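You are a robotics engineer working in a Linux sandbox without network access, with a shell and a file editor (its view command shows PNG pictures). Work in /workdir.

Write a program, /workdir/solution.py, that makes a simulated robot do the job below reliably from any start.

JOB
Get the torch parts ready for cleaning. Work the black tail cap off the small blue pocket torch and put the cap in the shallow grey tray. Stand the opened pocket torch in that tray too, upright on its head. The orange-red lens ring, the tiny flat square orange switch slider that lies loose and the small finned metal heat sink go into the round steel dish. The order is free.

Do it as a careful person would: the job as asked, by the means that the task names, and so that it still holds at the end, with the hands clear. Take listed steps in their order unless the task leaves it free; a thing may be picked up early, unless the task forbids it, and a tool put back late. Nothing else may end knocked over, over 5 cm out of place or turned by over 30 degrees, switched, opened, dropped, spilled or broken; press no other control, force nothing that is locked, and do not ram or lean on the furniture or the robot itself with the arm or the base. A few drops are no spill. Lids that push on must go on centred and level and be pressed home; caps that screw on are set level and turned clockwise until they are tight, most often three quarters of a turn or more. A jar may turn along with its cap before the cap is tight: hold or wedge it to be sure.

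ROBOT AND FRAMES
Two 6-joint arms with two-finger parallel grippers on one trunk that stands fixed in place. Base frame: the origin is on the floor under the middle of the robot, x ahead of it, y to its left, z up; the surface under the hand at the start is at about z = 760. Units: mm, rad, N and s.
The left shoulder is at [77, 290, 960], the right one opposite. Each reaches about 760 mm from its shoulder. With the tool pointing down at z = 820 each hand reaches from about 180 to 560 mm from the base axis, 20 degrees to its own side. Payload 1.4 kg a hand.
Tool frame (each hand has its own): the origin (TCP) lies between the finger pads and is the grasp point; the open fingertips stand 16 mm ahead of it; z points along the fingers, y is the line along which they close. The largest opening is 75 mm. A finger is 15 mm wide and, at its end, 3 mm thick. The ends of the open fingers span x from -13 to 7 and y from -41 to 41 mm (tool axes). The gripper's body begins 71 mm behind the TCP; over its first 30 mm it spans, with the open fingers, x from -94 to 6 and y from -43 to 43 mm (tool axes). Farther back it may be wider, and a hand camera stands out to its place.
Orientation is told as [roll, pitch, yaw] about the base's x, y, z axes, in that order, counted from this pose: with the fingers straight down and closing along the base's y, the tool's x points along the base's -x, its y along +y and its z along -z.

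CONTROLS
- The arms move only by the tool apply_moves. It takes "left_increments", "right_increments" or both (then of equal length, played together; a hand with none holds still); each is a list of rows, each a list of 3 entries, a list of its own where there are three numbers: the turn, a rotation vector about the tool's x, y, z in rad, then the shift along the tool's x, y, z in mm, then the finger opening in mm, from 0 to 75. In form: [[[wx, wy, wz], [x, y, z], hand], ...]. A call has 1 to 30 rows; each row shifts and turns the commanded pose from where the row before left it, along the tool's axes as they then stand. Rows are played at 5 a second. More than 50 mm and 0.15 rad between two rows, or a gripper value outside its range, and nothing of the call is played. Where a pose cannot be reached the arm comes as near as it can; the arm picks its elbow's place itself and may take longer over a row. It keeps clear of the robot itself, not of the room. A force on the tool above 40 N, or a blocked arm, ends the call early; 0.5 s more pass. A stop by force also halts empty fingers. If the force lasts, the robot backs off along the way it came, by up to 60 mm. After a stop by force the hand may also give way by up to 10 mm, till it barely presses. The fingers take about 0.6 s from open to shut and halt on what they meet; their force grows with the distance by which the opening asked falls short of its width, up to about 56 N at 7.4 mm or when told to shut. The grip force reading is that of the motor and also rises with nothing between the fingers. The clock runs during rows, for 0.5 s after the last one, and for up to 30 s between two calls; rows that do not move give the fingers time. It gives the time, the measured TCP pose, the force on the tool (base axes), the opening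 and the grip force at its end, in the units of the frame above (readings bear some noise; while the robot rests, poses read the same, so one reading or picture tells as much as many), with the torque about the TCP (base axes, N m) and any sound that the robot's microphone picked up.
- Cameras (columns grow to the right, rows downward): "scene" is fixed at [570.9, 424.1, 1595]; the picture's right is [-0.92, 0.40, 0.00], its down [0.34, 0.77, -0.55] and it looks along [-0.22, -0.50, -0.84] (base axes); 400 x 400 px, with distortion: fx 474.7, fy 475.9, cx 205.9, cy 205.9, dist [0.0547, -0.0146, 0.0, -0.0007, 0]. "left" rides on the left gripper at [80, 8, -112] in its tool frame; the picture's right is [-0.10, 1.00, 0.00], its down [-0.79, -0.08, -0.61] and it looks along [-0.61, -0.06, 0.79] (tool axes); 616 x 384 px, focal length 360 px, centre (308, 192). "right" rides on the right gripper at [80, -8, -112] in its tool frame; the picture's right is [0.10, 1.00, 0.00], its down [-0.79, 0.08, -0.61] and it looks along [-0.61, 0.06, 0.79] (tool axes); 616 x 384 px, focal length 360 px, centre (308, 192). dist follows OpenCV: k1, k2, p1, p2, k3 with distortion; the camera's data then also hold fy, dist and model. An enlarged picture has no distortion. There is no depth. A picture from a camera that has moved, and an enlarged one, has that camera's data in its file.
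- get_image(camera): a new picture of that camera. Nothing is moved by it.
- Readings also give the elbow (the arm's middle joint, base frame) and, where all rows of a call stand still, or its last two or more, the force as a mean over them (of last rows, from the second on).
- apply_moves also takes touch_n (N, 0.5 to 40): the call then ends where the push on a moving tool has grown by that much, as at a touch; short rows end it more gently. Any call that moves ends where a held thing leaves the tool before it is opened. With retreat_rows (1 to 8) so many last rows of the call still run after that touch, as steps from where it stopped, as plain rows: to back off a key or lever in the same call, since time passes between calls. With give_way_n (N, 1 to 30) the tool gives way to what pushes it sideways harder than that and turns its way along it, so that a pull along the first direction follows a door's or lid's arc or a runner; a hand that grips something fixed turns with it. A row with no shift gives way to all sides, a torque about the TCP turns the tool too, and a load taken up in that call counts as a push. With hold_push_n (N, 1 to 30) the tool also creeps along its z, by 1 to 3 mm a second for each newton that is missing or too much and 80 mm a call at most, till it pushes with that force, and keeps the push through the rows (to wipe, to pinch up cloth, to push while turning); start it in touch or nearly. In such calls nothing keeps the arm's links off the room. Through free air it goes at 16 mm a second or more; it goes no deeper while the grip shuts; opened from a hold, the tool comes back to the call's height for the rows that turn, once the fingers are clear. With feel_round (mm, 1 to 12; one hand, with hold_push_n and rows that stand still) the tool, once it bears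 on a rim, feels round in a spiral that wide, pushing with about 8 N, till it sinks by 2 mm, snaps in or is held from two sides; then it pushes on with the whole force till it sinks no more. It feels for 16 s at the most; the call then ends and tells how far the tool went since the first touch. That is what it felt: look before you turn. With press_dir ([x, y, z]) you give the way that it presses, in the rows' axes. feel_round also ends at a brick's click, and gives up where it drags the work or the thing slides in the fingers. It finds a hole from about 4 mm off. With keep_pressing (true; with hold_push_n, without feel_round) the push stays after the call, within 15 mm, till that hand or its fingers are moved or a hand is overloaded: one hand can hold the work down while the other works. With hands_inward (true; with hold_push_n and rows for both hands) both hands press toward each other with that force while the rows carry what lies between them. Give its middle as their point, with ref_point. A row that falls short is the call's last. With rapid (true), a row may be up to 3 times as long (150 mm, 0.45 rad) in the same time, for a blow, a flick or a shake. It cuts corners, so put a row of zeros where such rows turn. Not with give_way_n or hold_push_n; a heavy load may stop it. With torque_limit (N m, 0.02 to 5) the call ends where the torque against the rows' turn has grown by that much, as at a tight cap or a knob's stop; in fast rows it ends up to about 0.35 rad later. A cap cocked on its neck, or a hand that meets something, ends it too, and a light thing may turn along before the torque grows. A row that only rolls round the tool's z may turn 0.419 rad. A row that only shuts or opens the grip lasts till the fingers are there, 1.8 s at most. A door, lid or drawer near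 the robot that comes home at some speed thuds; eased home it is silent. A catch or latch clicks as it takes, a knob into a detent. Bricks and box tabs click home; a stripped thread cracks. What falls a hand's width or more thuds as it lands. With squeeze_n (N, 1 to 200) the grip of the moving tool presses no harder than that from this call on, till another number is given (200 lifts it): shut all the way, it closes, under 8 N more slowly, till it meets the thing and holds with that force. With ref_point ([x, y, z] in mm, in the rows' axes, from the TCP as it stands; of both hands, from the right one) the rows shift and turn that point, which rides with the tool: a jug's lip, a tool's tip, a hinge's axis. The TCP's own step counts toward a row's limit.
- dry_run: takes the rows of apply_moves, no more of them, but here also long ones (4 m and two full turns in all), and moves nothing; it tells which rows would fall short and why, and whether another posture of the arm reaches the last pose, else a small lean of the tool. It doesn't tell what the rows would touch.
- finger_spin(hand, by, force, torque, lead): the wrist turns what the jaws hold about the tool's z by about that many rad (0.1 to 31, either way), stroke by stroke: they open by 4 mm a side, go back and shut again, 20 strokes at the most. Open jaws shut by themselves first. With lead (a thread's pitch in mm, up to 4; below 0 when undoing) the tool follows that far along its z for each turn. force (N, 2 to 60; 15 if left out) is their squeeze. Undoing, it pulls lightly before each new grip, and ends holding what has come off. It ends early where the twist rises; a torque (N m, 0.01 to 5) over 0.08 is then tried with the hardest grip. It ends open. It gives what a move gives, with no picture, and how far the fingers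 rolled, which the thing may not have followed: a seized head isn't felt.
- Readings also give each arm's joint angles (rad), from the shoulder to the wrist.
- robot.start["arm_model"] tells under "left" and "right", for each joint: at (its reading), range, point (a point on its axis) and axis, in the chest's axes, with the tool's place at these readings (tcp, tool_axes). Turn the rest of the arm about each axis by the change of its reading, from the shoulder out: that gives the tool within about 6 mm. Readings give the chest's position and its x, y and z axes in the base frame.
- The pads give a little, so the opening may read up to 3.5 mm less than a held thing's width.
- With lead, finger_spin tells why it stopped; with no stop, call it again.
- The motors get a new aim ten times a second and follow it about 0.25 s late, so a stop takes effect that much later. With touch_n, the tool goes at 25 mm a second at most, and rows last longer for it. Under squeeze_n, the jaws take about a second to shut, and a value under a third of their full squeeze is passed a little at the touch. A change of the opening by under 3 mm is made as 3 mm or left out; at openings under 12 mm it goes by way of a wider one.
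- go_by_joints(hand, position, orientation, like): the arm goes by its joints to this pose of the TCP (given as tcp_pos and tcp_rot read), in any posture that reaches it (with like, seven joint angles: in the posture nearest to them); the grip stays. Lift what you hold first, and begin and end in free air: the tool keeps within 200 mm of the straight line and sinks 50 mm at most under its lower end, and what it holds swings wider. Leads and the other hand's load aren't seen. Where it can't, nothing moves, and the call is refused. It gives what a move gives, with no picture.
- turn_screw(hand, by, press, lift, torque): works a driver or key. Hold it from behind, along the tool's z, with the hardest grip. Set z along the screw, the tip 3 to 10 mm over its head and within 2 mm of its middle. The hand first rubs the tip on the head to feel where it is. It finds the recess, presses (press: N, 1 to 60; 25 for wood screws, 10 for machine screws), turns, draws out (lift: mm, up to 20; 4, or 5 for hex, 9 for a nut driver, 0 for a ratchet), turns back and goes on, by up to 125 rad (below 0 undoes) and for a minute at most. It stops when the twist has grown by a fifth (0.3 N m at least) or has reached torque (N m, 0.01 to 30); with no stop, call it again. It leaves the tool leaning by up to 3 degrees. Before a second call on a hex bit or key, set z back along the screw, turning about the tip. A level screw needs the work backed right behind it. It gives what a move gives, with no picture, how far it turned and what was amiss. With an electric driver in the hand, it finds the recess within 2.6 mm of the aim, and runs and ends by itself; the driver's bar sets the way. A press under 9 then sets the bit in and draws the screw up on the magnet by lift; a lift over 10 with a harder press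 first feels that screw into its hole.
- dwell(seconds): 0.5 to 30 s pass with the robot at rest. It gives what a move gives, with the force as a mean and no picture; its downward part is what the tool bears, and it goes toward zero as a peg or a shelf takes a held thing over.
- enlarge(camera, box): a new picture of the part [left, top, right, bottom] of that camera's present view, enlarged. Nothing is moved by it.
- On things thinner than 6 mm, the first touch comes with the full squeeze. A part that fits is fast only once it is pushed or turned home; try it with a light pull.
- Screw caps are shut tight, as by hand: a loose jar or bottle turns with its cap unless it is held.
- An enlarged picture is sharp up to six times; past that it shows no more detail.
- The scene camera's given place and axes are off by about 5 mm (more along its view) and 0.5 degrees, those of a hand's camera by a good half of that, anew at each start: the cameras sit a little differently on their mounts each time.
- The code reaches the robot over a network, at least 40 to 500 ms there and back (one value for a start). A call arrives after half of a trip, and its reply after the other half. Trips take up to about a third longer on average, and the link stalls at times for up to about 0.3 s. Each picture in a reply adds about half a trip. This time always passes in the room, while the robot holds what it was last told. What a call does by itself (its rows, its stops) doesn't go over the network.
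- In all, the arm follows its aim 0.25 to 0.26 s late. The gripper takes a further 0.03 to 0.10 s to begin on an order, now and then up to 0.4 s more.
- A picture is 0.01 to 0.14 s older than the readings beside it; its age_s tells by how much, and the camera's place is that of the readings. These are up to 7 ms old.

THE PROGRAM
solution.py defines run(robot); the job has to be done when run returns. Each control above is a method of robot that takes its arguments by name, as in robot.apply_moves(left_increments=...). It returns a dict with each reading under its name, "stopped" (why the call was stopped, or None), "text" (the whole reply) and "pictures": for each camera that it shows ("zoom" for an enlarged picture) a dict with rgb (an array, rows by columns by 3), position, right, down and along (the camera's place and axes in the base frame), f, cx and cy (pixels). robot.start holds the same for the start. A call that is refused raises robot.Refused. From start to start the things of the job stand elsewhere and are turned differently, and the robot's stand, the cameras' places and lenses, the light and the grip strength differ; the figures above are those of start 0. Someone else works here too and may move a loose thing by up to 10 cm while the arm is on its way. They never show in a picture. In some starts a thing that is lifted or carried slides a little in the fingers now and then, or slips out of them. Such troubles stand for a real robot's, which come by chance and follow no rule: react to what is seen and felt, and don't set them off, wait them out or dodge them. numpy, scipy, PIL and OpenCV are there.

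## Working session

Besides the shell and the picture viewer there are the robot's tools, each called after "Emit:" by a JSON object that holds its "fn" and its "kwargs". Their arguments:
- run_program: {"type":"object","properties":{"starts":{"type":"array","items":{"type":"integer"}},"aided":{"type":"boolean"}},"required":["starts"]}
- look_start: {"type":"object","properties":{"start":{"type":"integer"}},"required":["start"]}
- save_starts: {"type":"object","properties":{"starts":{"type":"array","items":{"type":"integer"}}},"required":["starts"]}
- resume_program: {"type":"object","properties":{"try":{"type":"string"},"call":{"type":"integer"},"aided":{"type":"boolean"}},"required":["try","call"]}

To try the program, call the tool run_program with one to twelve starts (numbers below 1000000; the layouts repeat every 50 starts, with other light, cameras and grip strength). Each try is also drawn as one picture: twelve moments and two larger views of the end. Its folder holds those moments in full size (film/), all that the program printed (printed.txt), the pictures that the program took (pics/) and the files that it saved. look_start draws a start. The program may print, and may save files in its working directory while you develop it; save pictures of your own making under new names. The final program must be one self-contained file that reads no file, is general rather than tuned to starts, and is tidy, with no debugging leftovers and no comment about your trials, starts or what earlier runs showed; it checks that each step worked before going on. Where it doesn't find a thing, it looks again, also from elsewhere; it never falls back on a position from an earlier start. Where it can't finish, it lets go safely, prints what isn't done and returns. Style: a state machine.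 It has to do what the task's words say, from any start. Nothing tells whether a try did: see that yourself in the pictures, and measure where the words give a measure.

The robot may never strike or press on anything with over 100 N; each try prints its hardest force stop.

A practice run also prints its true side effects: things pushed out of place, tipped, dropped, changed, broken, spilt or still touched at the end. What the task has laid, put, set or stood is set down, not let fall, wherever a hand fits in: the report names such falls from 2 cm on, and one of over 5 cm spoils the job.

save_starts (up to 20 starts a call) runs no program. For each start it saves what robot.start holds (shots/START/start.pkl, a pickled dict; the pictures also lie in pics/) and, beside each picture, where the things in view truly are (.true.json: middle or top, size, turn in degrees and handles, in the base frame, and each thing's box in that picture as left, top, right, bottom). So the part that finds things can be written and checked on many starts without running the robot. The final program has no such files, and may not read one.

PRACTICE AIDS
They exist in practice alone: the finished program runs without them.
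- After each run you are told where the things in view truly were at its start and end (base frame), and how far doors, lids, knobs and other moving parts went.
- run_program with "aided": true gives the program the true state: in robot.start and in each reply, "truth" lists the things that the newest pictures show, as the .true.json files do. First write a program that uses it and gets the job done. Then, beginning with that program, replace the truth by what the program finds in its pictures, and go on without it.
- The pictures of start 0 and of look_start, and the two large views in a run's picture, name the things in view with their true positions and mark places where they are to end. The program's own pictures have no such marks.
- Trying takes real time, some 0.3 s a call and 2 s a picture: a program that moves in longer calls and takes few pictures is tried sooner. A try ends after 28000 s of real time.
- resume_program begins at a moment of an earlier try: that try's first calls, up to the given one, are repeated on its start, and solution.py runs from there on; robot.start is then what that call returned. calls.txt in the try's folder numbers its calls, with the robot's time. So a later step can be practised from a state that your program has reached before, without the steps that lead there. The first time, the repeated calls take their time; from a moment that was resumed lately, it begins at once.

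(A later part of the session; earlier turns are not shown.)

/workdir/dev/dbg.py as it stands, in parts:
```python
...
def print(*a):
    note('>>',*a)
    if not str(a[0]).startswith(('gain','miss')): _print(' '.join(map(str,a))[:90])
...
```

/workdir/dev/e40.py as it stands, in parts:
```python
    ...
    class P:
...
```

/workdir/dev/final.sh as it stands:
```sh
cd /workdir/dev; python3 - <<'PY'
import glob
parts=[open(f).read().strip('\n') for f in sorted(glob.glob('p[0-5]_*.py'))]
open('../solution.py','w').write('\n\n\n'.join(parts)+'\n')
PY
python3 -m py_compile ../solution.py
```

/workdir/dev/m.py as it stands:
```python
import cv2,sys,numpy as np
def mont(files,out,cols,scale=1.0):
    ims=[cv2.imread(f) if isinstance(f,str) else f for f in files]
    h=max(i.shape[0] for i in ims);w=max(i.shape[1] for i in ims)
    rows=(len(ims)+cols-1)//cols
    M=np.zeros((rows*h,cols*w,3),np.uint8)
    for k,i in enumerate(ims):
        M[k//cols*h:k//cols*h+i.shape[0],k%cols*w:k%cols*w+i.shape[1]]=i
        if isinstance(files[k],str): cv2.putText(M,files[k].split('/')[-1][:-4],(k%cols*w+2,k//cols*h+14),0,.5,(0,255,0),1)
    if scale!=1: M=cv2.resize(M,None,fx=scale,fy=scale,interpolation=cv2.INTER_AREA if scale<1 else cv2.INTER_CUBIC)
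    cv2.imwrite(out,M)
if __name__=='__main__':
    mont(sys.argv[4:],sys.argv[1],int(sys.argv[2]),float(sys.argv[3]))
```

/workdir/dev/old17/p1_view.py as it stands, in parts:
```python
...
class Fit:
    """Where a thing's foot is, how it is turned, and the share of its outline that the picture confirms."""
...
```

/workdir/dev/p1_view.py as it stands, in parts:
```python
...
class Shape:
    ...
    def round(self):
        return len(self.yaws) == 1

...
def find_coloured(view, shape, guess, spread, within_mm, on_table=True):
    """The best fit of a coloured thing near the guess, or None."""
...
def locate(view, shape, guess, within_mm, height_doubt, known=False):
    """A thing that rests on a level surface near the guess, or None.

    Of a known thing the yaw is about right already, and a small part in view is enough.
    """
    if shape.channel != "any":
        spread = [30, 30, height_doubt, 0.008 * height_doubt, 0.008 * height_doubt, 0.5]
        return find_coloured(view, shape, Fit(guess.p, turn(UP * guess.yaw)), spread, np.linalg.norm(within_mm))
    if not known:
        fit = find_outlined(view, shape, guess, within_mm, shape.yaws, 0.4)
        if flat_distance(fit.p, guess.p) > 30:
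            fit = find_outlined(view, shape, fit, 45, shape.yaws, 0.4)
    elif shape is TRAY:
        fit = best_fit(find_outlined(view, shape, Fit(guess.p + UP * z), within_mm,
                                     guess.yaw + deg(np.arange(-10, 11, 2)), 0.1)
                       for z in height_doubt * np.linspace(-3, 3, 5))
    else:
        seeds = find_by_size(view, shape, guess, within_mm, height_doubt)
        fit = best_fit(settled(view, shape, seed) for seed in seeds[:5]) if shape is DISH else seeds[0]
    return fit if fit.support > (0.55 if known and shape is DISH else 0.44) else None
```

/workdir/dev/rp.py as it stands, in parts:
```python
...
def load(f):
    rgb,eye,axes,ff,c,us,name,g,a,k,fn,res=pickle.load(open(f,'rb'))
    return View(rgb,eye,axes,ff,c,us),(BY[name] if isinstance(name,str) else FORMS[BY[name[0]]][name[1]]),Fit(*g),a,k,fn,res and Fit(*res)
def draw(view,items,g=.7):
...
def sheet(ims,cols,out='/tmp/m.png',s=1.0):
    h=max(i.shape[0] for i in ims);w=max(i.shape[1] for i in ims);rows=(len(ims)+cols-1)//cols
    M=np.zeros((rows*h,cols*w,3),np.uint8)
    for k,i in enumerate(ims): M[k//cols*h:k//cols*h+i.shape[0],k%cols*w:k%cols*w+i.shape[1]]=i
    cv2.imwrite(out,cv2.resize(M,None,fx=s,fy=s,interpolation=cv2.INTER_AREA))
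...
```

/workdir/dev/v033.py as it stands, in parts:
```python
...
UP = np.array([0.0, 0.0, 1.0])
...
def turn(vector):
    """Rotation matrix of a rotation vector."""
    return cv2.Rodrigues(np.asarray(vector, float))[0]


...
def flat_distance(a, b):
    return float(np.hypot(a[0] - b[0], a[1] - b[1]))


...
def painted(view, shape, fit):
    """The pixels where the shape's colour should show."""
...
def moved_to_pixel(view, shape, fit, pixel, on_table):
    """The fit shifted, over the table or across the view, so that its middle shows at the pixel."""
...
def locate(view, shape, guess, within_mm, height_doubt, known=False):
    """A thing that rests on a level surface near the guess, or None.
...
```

```bash
cd /workdir/dev && python3 - <<'E'
from rp import *
v,sh,g,a,k,fn,res=load('/workdir/runs/037_start42/dbg/019_ring.pkl')
print(a,k,g.p,v.eye)
im=draw(v,[(sh,g)]); im2=im.copy(); im2[v.colours['orange']]=(255,0,0)
sheet([im,im2],2,'/tmp/a.png')
n,_,st,mid=cv2.connectedComponentsWithStats(np.uint8(v.colours['orange']))
for i in 1+np.argsort(-st[1:,4])[:5]:
    s=moved_to_pixel(v,sh,g,mid[i],True); print(st[i],s.p,np.linalg.norm(s.p-g.p),painted(v,sh,s).sum())
f=locate(v,sh,g,80,6.0,True); print(f and (f.p,f.support))
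E
```

```text
(50, 6.0) {'known': True} [602.79 -69.2  759.89] [362.88  88.26 920.07]
[ 188  113  115   78 4996] [ 637.48 -133.64  759.89] 73.18080276453517 3576
[ 405  358   52   26 1158] [2078.94 -699.08  759.89] 1604.9143322486723 117
[234 262 146  27 944] [ 872.53 -287.84  759.89] 347.2133743883098 1065
[241 365  91  18 220] [1649.56 -870.56  759.89] 1318.2940687579887 158
[450 290  27  34 170] [1228.02 -253.29  759.89] 651.7674389754853 527
(array([591.53, -96.4 , 787.76]), np.float64(0.8689667450477161))
```

View /tmp/a.png

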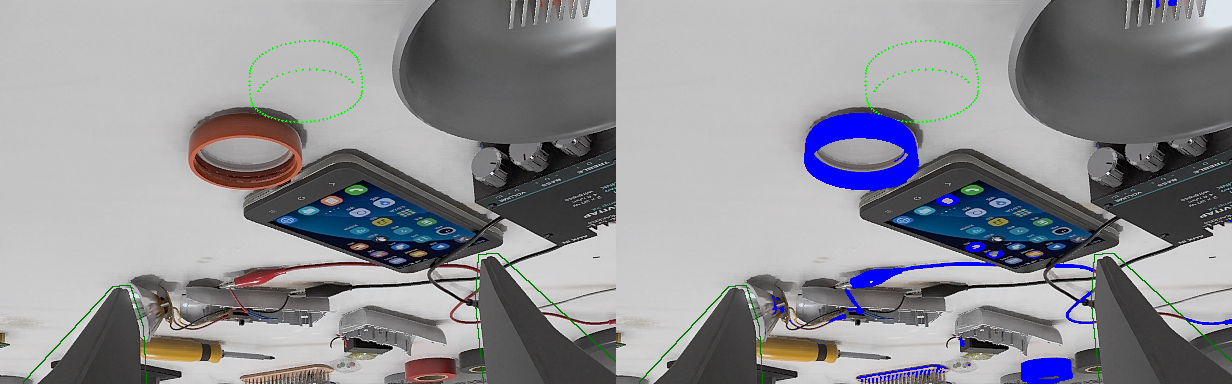

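```bash
cd /workdir/dev && python3 - <<'E'
s=open('p1_view.py').read()
s=s.replace('''        return find_coloured(view, shape, Fit(guess.p, turn(UP * guess.yaw)), spread, np.linalg.norm(within_mm))
''','''        reach = np.linalg.norm(within_mm) * (1.7 if known else 1.0)
        return find_coloured(view, shape, Fit(guess.p, turn(UP * guess.yaw)), spread, reach)
''')
open('p1_view.py','w').write(s)
E
cat > t_reg.py <<'E'
from rp import *
import multiprocessing as mp
def one(f):
    try: v,sh,g,a,k,fn,res=load(f)
    except Exception as e: return None
    if fn!='locate' or not k.get('known') or sh.channel=='any': return None
    new=locate(v,sh,g,*a,**k); old=locate(v,sh,g,*a)
    ok=lambda x: x if x and flat_distance(x.p,g.p)<1.5*a[0]+5 else None
    new,old=ok(new),ok(old)
    if bool(new)!=bool(old) or (new and np.linalg.norm(new.p-old.p)>1.5): return f[14:],a,old and (old.p,round(old.support,2)),new and (new.p,round(new.support,2))
    return 0
if __name__=='__main__':
    fs=[f for f in sorted(glob.glob('/workdir/runs/0[23]*/dbg/*.pkl')) if int(f.split('/')[3][:3])>=22 and any(w in f for w in('ring','slider','cap','torch'))]
    with mp.Pool(2) as P: R=P.map(one,fs,20)
    print(sum(r is not None for r in R))
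    for r in R:
        if r: print(*r)
E
time python3 t_reg.py
```

```text
460
024_start22/dbg/518_torch1.pkl (20, 6.0) None (array([564.99,  -7.41, 769.07]), np.float64(0.63))
037_start42/dbg/019_ring.pkl (50, 6.0) None (array([591.53, -96.4 , 787.76]), np.float64(0.87))
real	1m24.066s
user	2m24.953s
sys	0m6.562s
```

```bash
cd /workdir/dev && sh final.sh && cp ../solution.py v038.py && md5sum ../solution.py && awk 'length>120' ../solution.py | wc -l; ls ../runs | sed 's/.*start//' | sort -nu | tr '\n' ' '
```

```text
ce93d77dabb6fa3cb6759c0f609c998f  ../solution.py
0
0 1 2 3 4 5 6 7 8 9 10 11 12 13 14 15 16 17 18 19 20 21 22 23 24 25 26 27 28 29 30 31 32 33 34 35 36 37 38 39 40 41 42 43 44 45 46 47 48 49 50 51 54 55 56 57 58 59 60 62 63 64 102 103 111 113 115 117 118 119 120 121 122 123 124 125 126 127 128 129 152 166 169 
```

Emit:
{"fn": "run_program", "kwargs": {"starts": [90,91,92,100,101,104,105,106,107,108,109,110], "aided": false}}

```text
start 90: the program ran to its end; ended at 434 s after 316 calls; force stops 0; side effects: none; picture: runs/038_start90/film.png
truly, at the start (base frame, mm): pocket torch middle [666.0, 17.0, 798.0], turned 131.0 degrees; parts tray top [566.0, -296.0, 764.0], turned 56.0 degrees; lens ring middle [491.0, 57.0, 765.0], turned -33.0 degrees; steel dish middle [661.0, 194.0, 781.0], turned -102.0 degrees; switch cap middle [424.0, 225.0, 761.0], turned 94.0 degrees; used heat sink middle [542.0, 160.0, 766.0], turned -61.0 degrees; parts tray middle [566.0, -296.0, 772.0], turned 56.0 degrees; torch tail cap middle [666.0, 17.0, 844.0], turned 131.0 degrees
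truly, at the end (base frame, mm): pocket torch middle [591.0, -265.0, 802.0], turned 111.0 degrees; parts tray top [566.0, -296.0, 764.0], turned 56.0 degrees; lens ring middle [656.0, 194.0, 784.0], turned -12.0 degrees; steel dish middle [665.0, 193.0, 781.0], turned -102.0 degrees; switch cap middle [684.0, 191.0, 768.0], turned 170.0 degrees; used heat sink middle [673.0, 190.0, 776.0], turned -3.0 degrees; torch tail cap middle [522.0, -328.0, 772.0], turned 97.0 degrees; parts tray middle [566.0, -296.0, 772.0], turned 56.0 degrees
truly, parts that move: volume knob turns from 0 (shut) to 270 (open) degrees: 70 at the start, 70 to 70 on the way, 70 at the end; bass knob turns from -135 (shut) to 135 (open) degrees: -0 at the start, -0 to -0 on the way, -0 at the end; treble knob turns from -135 (shut) to 135 (open) degrees: 50 at the start, 50 to 50 on the way, 50 at the end; red clip jaw turns from 0 (shut) to 14 (open) degrees: -0 at the start, -0 to -0 on the way, -0 at the end; pocket torch switch slides from 0 (shut) to 6 (open) mm: -0 at the start, -0 to -0 on the way, -0 at the end; cell tester sliding contact slides from 0 (shut) to 12 (open) mm: 0 at the start, 0 to 0 on the way, 0 at the end; phone power button slides from 0 (shut) to 0 (open) mm: -0 at the start, -0 to -0 on the way, -0 at the end

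start 91: the program ran to its end; ended at 406 s after 255 calls; force stops 0; side effects: none; picture: runs/038_start91/film.png
truly, at the start (base frame, mm): pocket torch middle [498.0, -34.0, 798.0], turned 104.0 degrees; parts tray top [523.0, -251.0, 764.0], turned 80.0 degrees; lens ring middle [439.0, 82.0, 765.0], turned -19.0 degrees; steel dish middle [653.0, 195.0, 781.0], turned -90.0 degrees; switch cap middle [479.0, 239.0, 761.0], turned -108.0 degrees; used heat sink middle [481.0, 149.0, 766.0], turned -40.0 degrees; torch tail cap middle [498.0, -34.0, 844.0], turned 104.0 degrees; parts tray middle [523.0, -251.0, 772.0], turned 80.0 degrees
truly, at the end (base frame, mm): pocket torch middle [529.0, -205.0, 802.0], turned 84.0 degrees; parts tray top [523.0, -251.0, 764.0], turned 80.0 degrees; lens ring middle [672.0, 184.0, 788.0], turned -1.0 degrees; steel dish middle [661.0, 191.0, 781.0], turned -91.0 degrees; switch cap middle [678.0, 181.0, 768.0], turned -102.0 degrees; used heat sink middle [666.0, 184.0, 775.0], turned -12.0 degrees; torch tail cap middle [509.0, -299.0, 772.0], turned 72.0 degrees; parts tray middle [523.0, -251.0, 772.0], turned 80.0 degrees
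truly, parts that move: volume knob turns from 0 (shut) to 270 (open) degrees: 70 at the start, 70 to 70 on the way, 70 at the end; bass knob turns from -135 (shut) to 135 (open) degrees: -0 at the start, -0 to -0 on the way, -0 at the end; treble knob turns from -135 (shut) to 135 (open) degrees: 50 at the start, 50 to 50 on the way, 50 at the end; red clip jaw turns from 0 (shut) to 14 (open) degrees: -0 at the start, -0 to -0 on the way, -0 at the end; pocket torch switch slides from 0 (shut) to 6 (open) mm: -0 at the start, -0 to -0 on the way, -0 at the end

start 92: the program ran to its end; ended at 330 s after 263 calls; force stops 0; side effects: none; picture: runs/038_start92/film.png
truly, at the start (base frame, mm): pocket torch middle [452.0, 25.0, 798.0], turned -6.0 degrees; parts tray top [453.0, -339.0, 764.0], turned 54.0 degrees; lens ring middle [516.0, -46.0, 765.0], turned -8.0 degrees; steel dish middle [545.0, 72.0, 781.0], turned -172.0 degrees; switch cap middle [449.0, 111.0, 761.0], turned -5.0 degrees; used heat sink middle [343.0, 244.0, 766.0], turned 91.0 degrees; torch tail cap middle [452.0, 25.0, 844.0], turned -6.0 degrees; pocket torch switch middle [450.0, 10.0, 802.0], slid to -0.0 (shut 0.0, open 6.0); parts tray middle [453.0, -339.0, 772.0], turned 54.0 degrees; treble knob middle [649.0, 52.0, 771.0], turned to 50.0 degrees (shut -135.0, open 135.0); bass knob middle [654.0, 33.0, 771.0], turned to -0.0 degrees (shut -135.0, open 135.0); volume knob middle [658.0, 14.0, 771.0], turned to 70.0 degrees (shut 0.0, open 270.0)
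truly, at the end (base frame, mm): pocket torch middle [484.0, -305.0, 802.0], turned -44.0 degrees; parts tray top [453.0, -339.0, 764.0], turned 54.0 degrees; lens ring middle [554.0, 67.0, 788.0], turned -19.0 degrees; steel dish middle [547.0, 70.0, 781.0], turned -173.0 degrees; switch cap middle [558.0, 64.0, 768.0], turned -23.0 degrees; used heat sink middle [558.0, 63.0, 776.0], turned 64.0 degrees; torch tail cap middle [425.0, -370.0, 772.0], turned -60.0 degrees; pocket torch switch middle [474.0, -316.0, 806.0], slid to -0.0 (shut 0.0, open 6.0); parts tray middle [453.0, -339.0, 772.0], turned 54.0 degrees; stylus middle [620.0, -401.0, 764.0], turned 75.0 degrees
truly, parts that move: pocket torch switch slides from 0 (shut) to 6 (open) mm: -0 at the start, -0 to -0 on the way, -0 at the end; treble knob turns from -135 (shut) to 135 (open) degrees: 50 at the start, 50 to 50 on the way, 50 at the end; bass knob turns from -135 (shut) to 135 (open) degrees: -0 at the start, -0 to -0 on the way, -0 at the end; volume knob turns from 0 (shut) to 270 (open) degrees: 70 at the start, 70 to 70 on the way, 70 at the end; red clip jaw turns from 0 (shut) to 14 (open) degrees: -0 at the start, -0 to -0 on the way, -0 at the end; cell tester sliding contact slides from 0 (shut) to 12 (open) mm: 0 at the start, 0 to 0 on the way, 0 at the end

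start 100: the program ran to its end; ended at 349 s after 268 calls; force stops 0; side effects: none; picture: runs/038_start100/film.png
truly, at the start (base frame, mm): pocket torch middle [549.0, -33.0, 798.0], turned 179.0 degrees; parts tray top [455.0, -217.0, 764.0], turned -167.0 degrees; lens ring middle [390.0, 46.0, 765.0], turned 26.0 degrees; steel dish middle [531.0, 181.0, 781.0], turned 92.0 degrees; switch cap middle [480.0, 33.0, 761.0], turned 169.0 degrees; used heat sink middle [470.0, 100.0, 766.0], turned 70.0 degrees; parts tray middle [455.0, -217.0, 772.0], turned -167.0 degrees; torch tail cap middle [549.0, -33.0, 844.0], turned 179.0 degrees; pocket torch switch middle [549.0, -18.0, 802.0], slid to -0.0 (shut 0.0, open 6.0); treble knob middle [649.0, 102.0, 771.0], turned to 50.0 degrees (shut -135.0, open 135.0); bass knob middle [654.0, 83.0, 771.0], turned to -0.0 degrees (shut -135.0, open 135.0); volume knob middle [658.0, 64.0, 771.0], turned to 70.0 degrees (shut 0.0, open 270.0); stylus middle [620.0, -351.0, 764.0], turned 75.0 degrees
truly, at the end (base frame, mm): pocket torch middle [499.0, -205.0, 802.0], turned 159.0 degrees; parts tray top [455.0, -216.0, 764.0], turned -167.0 degrees; lens ring middle [538.0, 171.0, 784.0], turned 60.0 degrees; steel dish middle [533.0, 176.0, 781.0], turned 91.0 degrees; switch cap middle [545.0, 172.0, 768.0], turned 159.0 degrees; used heat sink middle [522.0, 181.0, 773.0], turned 159.0 degrees; torch tail cap middle [408.0, -223.0, 772.0], turned 160.0 degrees; parts tray middle [455.0, -216.0, 772.0], turned -167.0 degrees; pocket torch switch middle [505.0, -191.0, 806.0], slid to -0.0 (shut 0.0, open 6.0); stylus middle [620.0, -351.0, 764.0], turned 75.0 degrees
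truly, parts that move: pocket torch switch slides from 0 (shut) to 6 (open) mm: -0 at the start, -0 to -0 on the way, -0 at the end; treble knob turns from -135 (shut) to 135 (open) degrees: 50 at the start, 50 to 50 on the way, 50 at the end; bass knob turns from -135 (shut) to 135 (open) degrees: -0 at the start, -0 to -0 on the way, -0 at the end; volume knob turns from 0 (shut) to 270 (open) degrees: 70 at the start, 70 to 70 on the way, 70 at the end; red clip jaw turns from 0 (shut) to 14 (open) degrees: -0 at the start, -0 to -0 on the way, -0 at the end; small black clip jaw turns from 0 (shut) to 14 (open) degrees: -0 at the start, -0 to -0 on the way, -0 at the end; cell tester sliding contact slides from 0 (shut) to 12 (open) mm: 0 at the start, 0 to 0 on the way, 0 at the end

start 101: the program ran to its end; ended at 483 s after 263 calls; force stops 0; side effects: none; picture: runs/038_start101/film.png
truly, at the start (base frame, mm): pocket torch middle [635.0, -140.0, 798.0], turned -91.0 degrees; parts tray top [590.0, -349.0, 764.0], turned -101.0 degrees; lens ring middle [478.0, -7.0, 765.0], turned 43.0 degrees; steel dish middle [610.0, -4.0, 781.0], turned 125.0 degrees; switch cap middle [417.0, 55.0, 761.0], turned -24.0 degrees; used heat sink middle [600.0, 125.0, 766.0], turned 173.0 degrees; torch tail cap middle [635.0, -140.0, 844.0], turned -91.0 degrees; pocket torch switch middle [620.0, -140.0, 802.0], slid to -0.0 (shut 0.0, open 6.0); parts tray middle [590.0, -349.0, 772.0], turned -101.0 degrees
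truly, at the end (base frame, mm): pocket torch middle [605.0, -311.0, 802.0], turned -108.0 degrees; parts tray top [590.0, -349.0, 764.0], turned -101.0 degrees; lens ring middle [627.0, -2.0, 788.0], turned 51.0 degrees; steel dish middle [619.0, -3.0, 781.0], turned 127.0 degrees; switch cap middle [637.0, -9.0, 768.0], turned -29.0 degrees; used heat sink middle [622.0, -2.0, 775.0], turned 151.0 degrees; torch tail cap middle [562.0, -392.0, 772.0], turned -119.0 degrees; parts tray middle [590.0, -349.0, 772.0], turned -101.0 degrees
truly, parts that move: pocket torch switch slides from 0 (shut) to 6 (open) mm: -0 at the start, -0 to -0 on the way, -0 at the end; red clip jaw turns from 0 (shut) to 14 (open) degrees: -0 at the start, -0 to -0 on the way, -0 at the end; volume knob turns from 0 (shut) to 270 (open) degrees: 70 at the start, 70 to 70 on the way, 70 at the end; bass knob turns from -135 (shut) to 135 (open) degrees: -0 at the start, -0 to -0 on the way, -0 at the end; treble knob turns from -135 (shut) to 135 (open) degrees: 50 at the start, 50 to 50 on the way, 50 at the end; small black clip jaw turns from 0 (shut) to 14 (open) degrees: -0 at the start, -0 to -0 on the way, -0 at the end; cell tester sliding contact slides from 0 (shut) to 12 (open) mm: 0 at the start, 0 to 0 on the way, 0 at the end

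start 104: the program ran to its end; ended at 467 s after 303 calls; force stops 0; side effects: none; picture: runs/038_start104/film.png
truly, at the start (base frame, mm): pocket torch middle [602.0, -87.0, 798.0], turned -169.0 degrees; parts tray top [482.0, -319.0, 764.0], turned 134.0 degrees; lens ring middle [413.0, -91.0, 765.0], turned -163.0 degrees; steel dish middle [578.0, 91.0, 781.0], turned 168.0 degrees; switch cap middle [550.0, 223.0, 761.0], turned 8.0 degrees; used heat sink middle [481.0, 102.0, 766.0], turned 63.0 degrees; parts tray middle [482.0, -319.0, 772.0], turned 134.0 degrees; torch tail cap middle [602.0, -87.0, 844.0], turned -169.0 degrees; pocket torch switch middle [599.0, -72.0, 802.0], slid to -0.0 (shut 0.0, open 6.0); stylus middle [670.0, -351.0, 764.0], turned 75.0 degrees
truly, at the end (base frame, mm): pocket torch middle [521.0, -360.0, 802.0], turned 165.0 degrees; parts tray top [483.0, -324.0, 764.0], turned 134.0 degrees; lens ring middle [589.0, 78.0, 788.0], turned -141.0 degrees; steel dish middle [581.0, 84.0, 781.0], turned 167.0 degrees; switch cap middle [594.0, 79.0, 768.0], turned -18.0 degrees; used heat sink middle [591.0, 78.0, 776.0], turned 66.0 degrees; torch tail cap middle [449.0, -302.0, 772.0], turned 172.0 degrees; parts tray middle [483.0, -324.0, 772.0], turned 134.0 degrees; sponge middle [520.0, 650.0, 776.0]
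truly, parts that move: pocket torch switch slides from 0 (shut) to 6 (open) mm: -0 at the start, -0 to -0 on the way, -0 at the end; red clip jaw turns from 0 (shut) to 14 (open) degrees: -0 at the start, -0 to -0 on the way, -0 at the end; volume knob turns from 0 (shut) to 270 (open) degrees: 70 at the start, 70 to 70 on the way, 70 at the end; bass knob turns from -135 (shut) to 135 (open) degrees: -0 at the start, -0 to -0 on the way, -0 at the end; treble knob turns from -135 (shut) to 135 (open) degrees: 50 at the start, 50 to 50 on the way, 50 at the end; small black clip jaw turns from 0 (shut) to 14 (open) degrees: -0 at the start, -0 to -0 on the way, -0 at the end
take: the switch slider is not where it was

start 105: the program ran to its end; ended at 496 s after 288 calls; force stops 0; side effects: none; picture: runs/038_start105/film.png
truly, at the start (base frame, mm): pocket torch middle [443.0, -40.0, 798.0], turned 24.0 degrees; parts tray top [446.0, -205.0, 764.0], turned -18.0 degrees; lens ring middle [422.0, 33.0, 765.0], turned -129.0 degrees; steel dish middle [568.0, 108.0, 781.0], turned -122.0 degrees; switch cap middle [487.0, 301.0, 761.0], turned -80.0 degrees; used heat sink middle [621.0, 265.0, 766.0], turned -123.0 degrees; torch tail cap middle [443.0, -40.0, 844.0], turned 24.0 degrees; pocket torch switch middle [449.0, -54.0, 802.0], slid to -0.0 (shut 0.0, open 6.0); parts tray middle [446.0, -205.0, 772.0], turned -18.0 degrees
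truly, at the end (base frame, mm): pocket torch middle [406.0, -186.0, 802.0], turned 8.0 degrees; parts tray top [446.0, -203.0, 764.0], turned -18.0 degrees; lens ring middle [576.0, 99.0, 788.0], turned -121.0 degrees; steel dish middle [570.0, 104.0, 781.0], turned -121.0 degrees; switch cap middle [584.0, 94.0, 768.0], turned -117.0 degrees; used heat sink middle [573.0, 100.0, 775.0], turned -114.0 degrees; pocket torch switch middle [409.0, -201.0, 806.0], slid to -0.0 (shut 0.0, open 6.0); parts tray middle [446.0, -203.0, 772.0], turned -18.0 degrees; torch tail cap middle [481.0, -221.0, 772.0], turned -1.0 degrees
truly, parts that move: pocket torch switch slides from 0 (shut) to 6 (open) mm: -0 at the start, -0 to -0 on the way, -0 at the end; volume knob turns from 0 (shut) to 270 (open) degrees: 70 at the start, 70 to 70 on the way, 70 at the end; bass knob turns from -135 (shut) to 135 (open) degrees: -0 at the start, -0 to -0 on the way, -0 at the end; treble knob turns from -135 (shut) to 135 (open) degrees: 50 at the start, 50 to 50 on the way, 50 at the end; red clip jaw turns from 0 (shut) to 14 (open) degrees: -0 at the start, -0 to -0 on the way, -0 at the end; cell tester sliding contact slides from 0 (shut) to 12 (open) mm: 0 at the start, 0 to 0 on the way, 0 at the end; small black clip jaw turns from 0 (shut) to 14 (open) degrees: -0 at the start, -0 to -0 on the way, -0 at the end

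start 106: the program ran to its end; ended at 359 s after 288 calls; force stops 0; side effects: none; picture: runs/038_start106/film.png
truly, at the start (base frame, mm): pocket torch middle [471.0, -23.0, 798.0], turned -81.0 degrees; parts tray top [469.0, -278.0, 764.0], turned -20.0 degrees; lens ring middle [412.0, 86.0, 765.0], turned 87.0 degrees; steel dish middle [540.0, 228.0, 781.0], turned -78.0 degrees; switch cap middle [321.0, 304.0, 761.0], turned -72.0 degrees; used heat sink middle [502.0, 360.0, 766.0], turned 138.0 degrees; torch tail cap middle [471.0, -23.0, 844.0], turned -81.0 degrees; pocket torch switch middle [456.0, -26.0, 802.0], slid to -0.0 (shut 0.0, open 6.0); parts tray middle [469.0, -278.0, 772.0], turned -20.0 degrees; treble knob middle [649.0, 152.0, 771.0], turned to 50.0 degrees (shut -135.0, open 135.0); bass knob middle [654.0, 133.0, 771.0], turned to -0.0 degrees (shut -135.0, open 135.0); volume knob middle [658.0, 114.0, 771.0], turned to 70.0 degrees (shut 0.0, open 270.0)
truly, at the end (base frame, mm): pocket torch middle [421.0, -262.0, 802.0], turned -108.0 degrees; parts tray top [469.0, -279.0, 764.0], turned -20.0 degrees; lens ring middle [554.0, 228.0, 789.0], turned 107.0 degrees; steel dish middle [540.0, 228.0, 781.0], turned -78.0 degrees; switch cap middle [556.0, 226.0, 768.0], turned -9.0 degrees; used heat sink middle [542.0, 227.0, 775.0], turned 172.0 degrees; pocket torch switch middle [407.0, -257.0, 806.0], slid to -0.0 (shut 0.0, open 6.0); parts tray middle [469.0, -279.0, 772.0], turned -20.0 degrees; torch tail cap middle [511.0, -292.0, 772.0], turned -116.0 degrees; block battery middle [605.0, -479.0, 768.0], turned 82.0 degrees
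truly, parts that move: pocket torch switch slides from 0 (shut) to 6 (open) mm: -0 at the start, -0 to -0 on the way, -0 at the end; treble knob turns from -135 (shut) to 135 (open) degrees: 50 at the start, 50 to 50 on the way, 50 at the end; bass knob turns from -135 (shut) to 135 (open) degrees: -0 at the start, -0 to -0 on the way, -0 at the end; volume knob turns from 0 (shut) to 270 (open) degrees: 70 at the start, 70 to 70 on the way, 70 at the end; red clip jaw turns from 0 (shut) to 14 (open) degrees: -0 at the start, -0 to -0 on the way, -0 at the end; phone power button slides from 0 (shut) to 0 (open) mm: -0 at the start, -0 to -0 on the way, -0 at the end

start 107: the program ran to its end; ended at 425 s after 282 calls; force stops 0; side effects: none; picture: runs/038_start107/film.png
truly, at the start (base frame, mm): pocket torch middle [566.0, -26.0, 798.0], turned -179.0 degrees; parts tray top [454.0, -239.0, 764.0], turned 143.0 degrees; lens ring middle [364.0, -46.0, 765.0], turned 177.0 degrees; steel dish middle [508.0, 257.0, 781.0], turned 124.0 degrees; switch cap middle [344.0, 57.0, 761.0], turned -6.0 degrees; used heat sink middle [383.0, 355.0, 766.0], turned -149.0 degrees; torch tail cap middle [566.0, -26.0, 844.0], turned -179.0 degrees; parts tray middle [454.0, -239.0, 772.0], turned 143.0 degrees; pocket torch switch middle [566.0, -11.0, 802.0], slid to -0.0 (shut 0.0, open 6.0); treble knob middle [649.0, 152.0, 771.0], turned to 50.0 degrees (shut -135.0, open 135.0); bass knob middle [654.0, 133.0, 771.0], turned to -0.0 degrees (shut -135.0, open 135.0); volume knob middle [658.0, 114.0, 771.0], turned to 70.0 degrees (shut 0.0, open 270.0)
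truly, at the end (base frame, mm): pocket torch middle [493.0, -264.0, 802.0], turned 157.0 degrees; parts tray top [454.0, -237.0, 764.0], turned 143.0 degrees; lens ring middle [523.0, 258.0, 788.0], turned -148.0 degrees; steel dish middle [509.0, 257.0, 781.0], turned 124.0 degrees; switch cap middle [522.0, 258.0, 768.0], turned -4.0 degrees; used heat sink middle [514.0, 256.0, 776.0], turned 176.0 degrees; torch tail cap middle [422.0, -212.0, 772.0], turned 162.0 degrees; parts tray middle [454.0, -237.0, 772.0], turned 143.0 degrees; pocket torch switch middle [499.0, -251.0, 806.0], slid to -0.0 (shut 0.0, open 6.0); block battery middle [605.0, -479.0, 768.0], turned 82.0 degrees
truly, parts that move: pocket torch switch slides from 0 (shut) to 6 (open) mm: -0 at the start, -0 to -0 on the way, -0 at the end; treble knob turns from -135 (shut) to 135 (open) degrees: 50 at the start, 50 to 50 on the way, 50 at the end; bass knob turns from -135 (shut) to 135 (open) degrees: -0 at the start, -0 to -0 on the way, -0 at the end; volume knob turns from 0 (shut) to 270 (open) degrees: 70 at the start, 70 to 70 on the way, 70 at the end; red clip jaw turns from 0 (shut) to 14 (open) degrees: -0 at the start, -0 to -0 on the way, -0 at the end; cell tester sliding contact slides from 0 (shut) to 12 (open) mm: 0 at the start, 0 to 0 on the way, 0 at the end

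start 108: the program ran to its end; ended at 369 s after 296 calls; force stops 0; side effects: none; picture: runs/038_start108/film.png
truly, at the start (base frame, mm): pocket torch middle [587.0, -97.0, 798.0], turned 45.0 degrees; parts tray top [459.0, -190.0, 764.0], turned 83.0 degrees; lens ring middle [473.0, 76.0, 765.0], turned 103.0 degrees; steel dish middle [607.0, 206.0, 781.0], turned 180.0 degrees; switch cap middle [411.0, 119.0, 761.0], turned 68.0 degrees; used heat sink middle [420.0, 266.0, 766.0], turned -170.0 degrees; parts tray middle [459.0, -190.0, 772.0], turned 83.0 degrees; torch tail cap middle [587.0, -97.0, 844.0], turned 45.0 degrees; treble knob middle [699.0, 102.0, 771.0], turned to 50.0 degrees (shut -135.0, open 135.0); bass knob middle [704.0, 83.0, 771.0], turned to -0.0 degrees (shut -135.0, open 135.0)
truly, at the end (base frame, mm): pocket torch middle [460.0, -143.0, 802.0], turned 51.0 degrees; parts tray top [459.0, -190.0, 764.0], turned 83.0 degrees; lens ring middle [624.0, 205.0, 789.0], turned 118.0 degrees; steel dish middle [609.0, 206.0, 781.0], turned 179.0 degrees; switch cap middle [624.0, 205.0, 769.0], turned 79.0 degrees; used heat sink middle [612.0, 204.0, 775.0], turned 168.0 degrees; torch tail cap middle [455.0, -234.0, 772.0], turned 43.0 degrees; parts tray middle [459.0, -190.0, 772.0], turned 83.0 degrees
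truly, parts that move: treble knob turns from -135 (shut) to 135 (open) degrees: 50 at the start, 50 to 50 on the way, 50 at the end; bass knob turns from -135 (shut) to 135 (open) degrees: -0 at the start, -0 to -0 on the way, -0 at the end; red clip jaw turns from 0 (shut) to 14 (open) degrees: -0 at the start, -0 to -0 on the way, -0 at the end; volume knob turns from 0 (shut) to 270 (open) degrees: 70 at the start, 70 to 70 on the way, 70 at the end; pocket torch switch slides from 0 (shut) to 6 (open) mm: -0 at the start, -0 to -0 on the way, -0 at the end; small black clip jaw turns from 0 (shut) to 14 (open) degrees: -0 at the start, -0 to -0 on the way, -0 at the end
take: the lens ring is not where it was

start 109: the program ran to its end; ended at 374 s after 259 calls; force stops 0; side effects: none; picture: runs/038_start109/film.png
truly, at the start (base frame, mm): pocket torch middle [509.0, -145.0, 798.0], turned 174.0 degrees; parts tray top [507.0, -323.0, 764.0], turned -20.0 degrees; lens ring middle [387.0, -111.0, 765.0], turned 176.0 degrees; steel dish middle [566.0, 37.0, 781.0], turned -16.0 degrees; switch cap middle [553.0, 135.0, 761.0], turned 54.0 degrees; used heat sink middle [424.0, 275.0, 766.0], turned 95.0 degrees; torch tail cap middle [509.0, -145.0, 844.0], turned 174.0 degrees; pocket torch switch middle [511.0, -130.0, 802.0], slid to -0.0 (shut 0.0, open 6.0); parts tray middle [507.0, -323.0, 772.0], turned -20.0 degrees
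truly, at the end (base frame, mm): pocket torch middle [468.0, -316.0, 802.0], turned 156.0 degrees; parts tray top [507.0, -330.0, 764.0], turned -20.0 degrees; lens ring middle [577.0, 32.0, 787.0], turned -162.0 degrees; steel dish middle [568.0, 36.0, 781.0], turned -17.0 degrees; switch cap middle [582.0, 36.0, 768.0], turned -30.0 degrees; used heat sink middle [563.0, 38.0, 775.0], turned 60.0 degrees; pocket torch switch middle [474.0, -302.0, 806.0], slid to -0.0 (shut 0.0, open 6.0); parts tray middle [507.0, -330.0, 772.0], turned -20.0 degrees; torch tail cap middle [546.0, -345.0, 772.0], turned 147.0 degrees
truly, parts that move: pocket torch switch slides from 0 (shut) to 6 (open) mm: -0 at the start, -0 to -0 on the way, -0 at the end; volume knob turns from 0 (shut) to 270 (open) degrees: 70 at the start, 70 to 70 on the way, 70 at the end; bass knob turns from -135 (shut) to 135 (open) degrees: -0 at the start, -0 to -0 on the way, -0 at the end; treble knob turns from -135 (shut) to 135 (open) degrees: 50 at the start, 50 to 50 on the way, 50 at the end; red clip jaw turns from 0 (shut) to 14 (open) degrees: -0 at the start, -0 to -0 on the way, -0 at the end; cell tester sliding contact slides from 0 (shut) to 12 (open) mm: 0 at the start, 0 to 0 on the way, 0 at the end; phone power button slides from 0 (shut) to 0 (open) mm: -0 at the start, -0 to -0 on the way, -0 at the end

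start 110: the program ran to its end; ended at 431 s after 272 calls; force stops 0; side effects: none; picture: runs/038_start110/film.png
truly, at the start (base frame, mm): pocket torch middle [602.0, -39.0, 798.0], turned -151.0 degrees; parts tray top [451.0, -179.0, 764.0], turned -69.0 degrees; lens ring middle [406.0, -8.0, 765.0], turned -11.0 degrees; steel dish middle [556.0, 113.0, 781.0], turned 63.0 degrees; switch cap middle [489.0, 244.0, 761.0], turned -90.0 degrees; used heat sink middle [411.0, 286.0, 766.0], turned -39.0 degrees; parts tray middle [451.0, -179.0, 772.0], turned -69.0 degrees; torch tail cap middle [602.0, -39.0, 844.0], turned -151.0 degrees; pocket torch switch middle [595.0, -26.0, 802.0], slid to -0.0 (shut 0.0, open 6.0)
truly, at the end (base frame, mm): pocket torch middle [451.0, -151.0, 802.0], turned -154.0 degrees; parts tray top [451.0, -179.0, 764.0], turned -69.0 degrees; lens ring middle [575.0, 110.0, 789.0], turned 11.0 degrees; steel dish middle [560.0, 113.0, 781.0], turned 63.0 degrees; used heat sink middle [567.0, 112.0, 776.0], turned -16.0 degrees; torch tail cap middle [466.0, -226.0, 772.0], turned -169.0 degrees; pocket torch switch middle [444.0, -138.0, 806.0], slid to -0.0 (shut 0.0, open 6.0); parts tray middle [451.0, -179.0, 772.0], turned -69.0 degrees
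truly, parts that move: pocket torch switch slides from 0 (shut) to 6 (open) mm: -0 at the start, -0 to -0 on the way, -0 at the end; red clip jaw turns from 0 (shut) to 14 (open) degrees: -0 at the start, -0 to -0 on the way, -0 at the end; volume knob turns from 0 (shut) to 270 (open) degrees: 70 at the start, 70 to 70 on the way, 70 at the end; bass knob turns from -135 (shut) to 135 (open) degrees: -0 at the start, -0 to -0 on the way, -0 at the end; treble knob turns from -135 (shut) to 135 (open) degrees: 50 at the start, 50 to 50 on the way, 50 at the end; small black clip jaw turns from 0 (shut) to 14 (open) degrees: -0 at the start, -0 to -0 on the way, -0 at the end; phone power button slides from 0 (shut) to 0 (open) mm: -0 at the start, -0 to -0 on the way, -0 at the end
```

```bash
cd /workdir/dev; cat dishpics.py; python3 - <<'E'
import glob,json
for s in (104,108,110):
    d='/workdir/runs/038_start%d/pics/'%s
    sc=json.load(open(sorted(glob.glob(d+'*_scene.json'))[0]))['position']
    out=[]
    for f in sorted(glob.glob(d+'*.png')):
        j=json.load(open(f[:-4]+'.json'))
        if j['position']!=sc and abs(j['position'][2]-sc[2])>3 or 'scene' in f: out.append(f.split('/')[-1][:-4].replace('_zoom',''))
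    k=[i for i,o in enumerate(out) if 'scene' in o]
    print(s,*out[k[2]:])
E
```

```text
# the close-up of each look into the dish (last hand picture before each of the last three surveys)
import sys,glob,json,m
fs=[]
for r in sys.argv[2:]:
    d='/workdir/runs/%s/pics/'%r; P=sorted(glob.glob(d+'*.png')); got=[]
    for i,f in enumerate(P):
        if f.endswith('_scene.png') and i>3 and json.load(open(P[i-1][:-4]+'.json'))['position'][2]<1250: got.append(P[i-1])
    fs+=got[-int(sys.argv[1]):]
m.mont(fs,'/tmp/a.png',min(len(fs),5),0.6)
104 139_scene 151 153 159_scene 173_scene 183 184 186_left 187 188 191_left 192 196 199 204 212 217 219 230 231 234_scene 245 248 253 258 262 271 272 275_scene 293 295 300 305 309 317 318 320_scene
108 157_scene 170 172 177 183 185 195 196 199_scene 211 214 220 226 228 238 239 241_scene 258 261 266_scene 283 286 291 296 298 308 309 311_scene
110 145_scene 157 159 167 175 181 184 194 195 197_scene 209 211 219 225 227 239 240 242_scene 261 263 268 273 277 285 286 288_scene
```

```bash
cd /workdir/dev && python3 - <<'E'
import m,cv2,numpy as np,json
R='/workdir/runs/038_start%d/pics/'
def plan(s,n):
    return cv2.resize(cv2.imread(R%s+'%03d_scene.png'%n),(384,384))
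fs=[R%110+'%03d_zoom.png'%n for n in (195,240,286)]+[R%104+'151_zoom.png',R%104+'153_zoom.png',R%104+'196_zoom.png',R%108+'258_zoom.png',R%108+'261_zoom.png',R%108+'283_zoom.png']
m.mont(fs,'/tmp/a.png',3,0.65)
E
```

```text
(no output)
```

View /tmp/a.png

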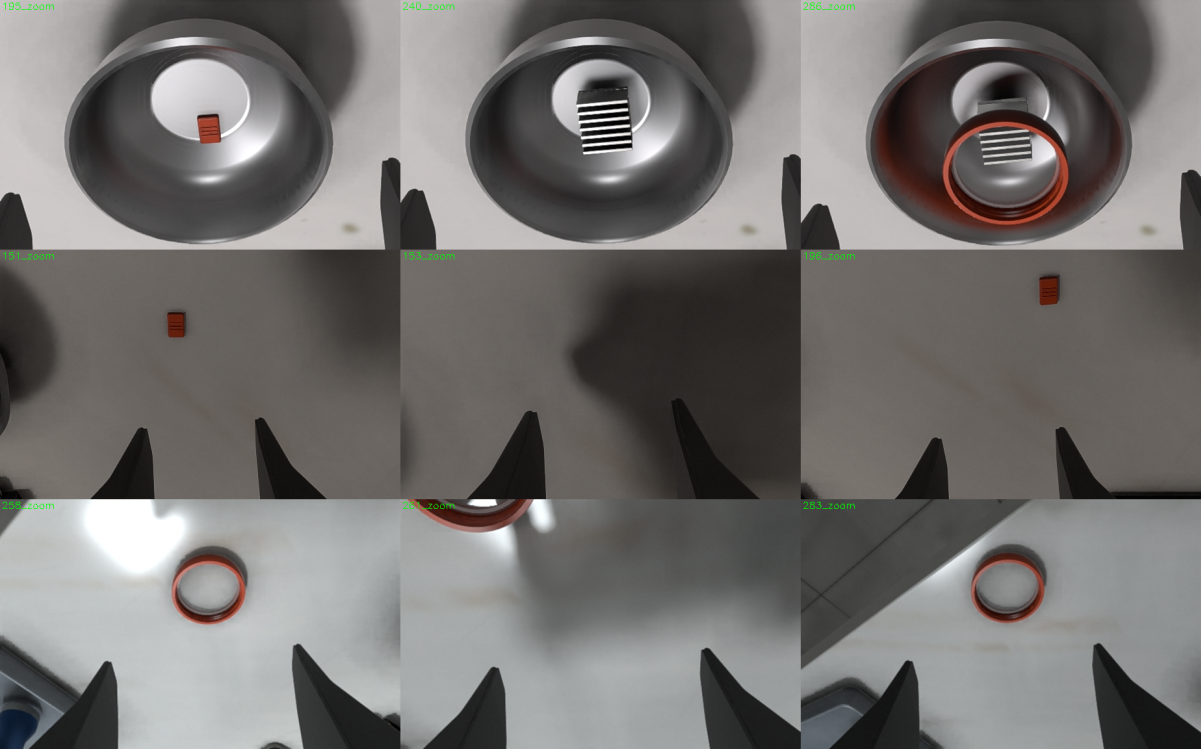

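```bash
cd /workdir/dev; md5sum ../solution.py
```

```text
ce93d77dabb6fa3cb6759c0f609c998f  ../solution.py
```

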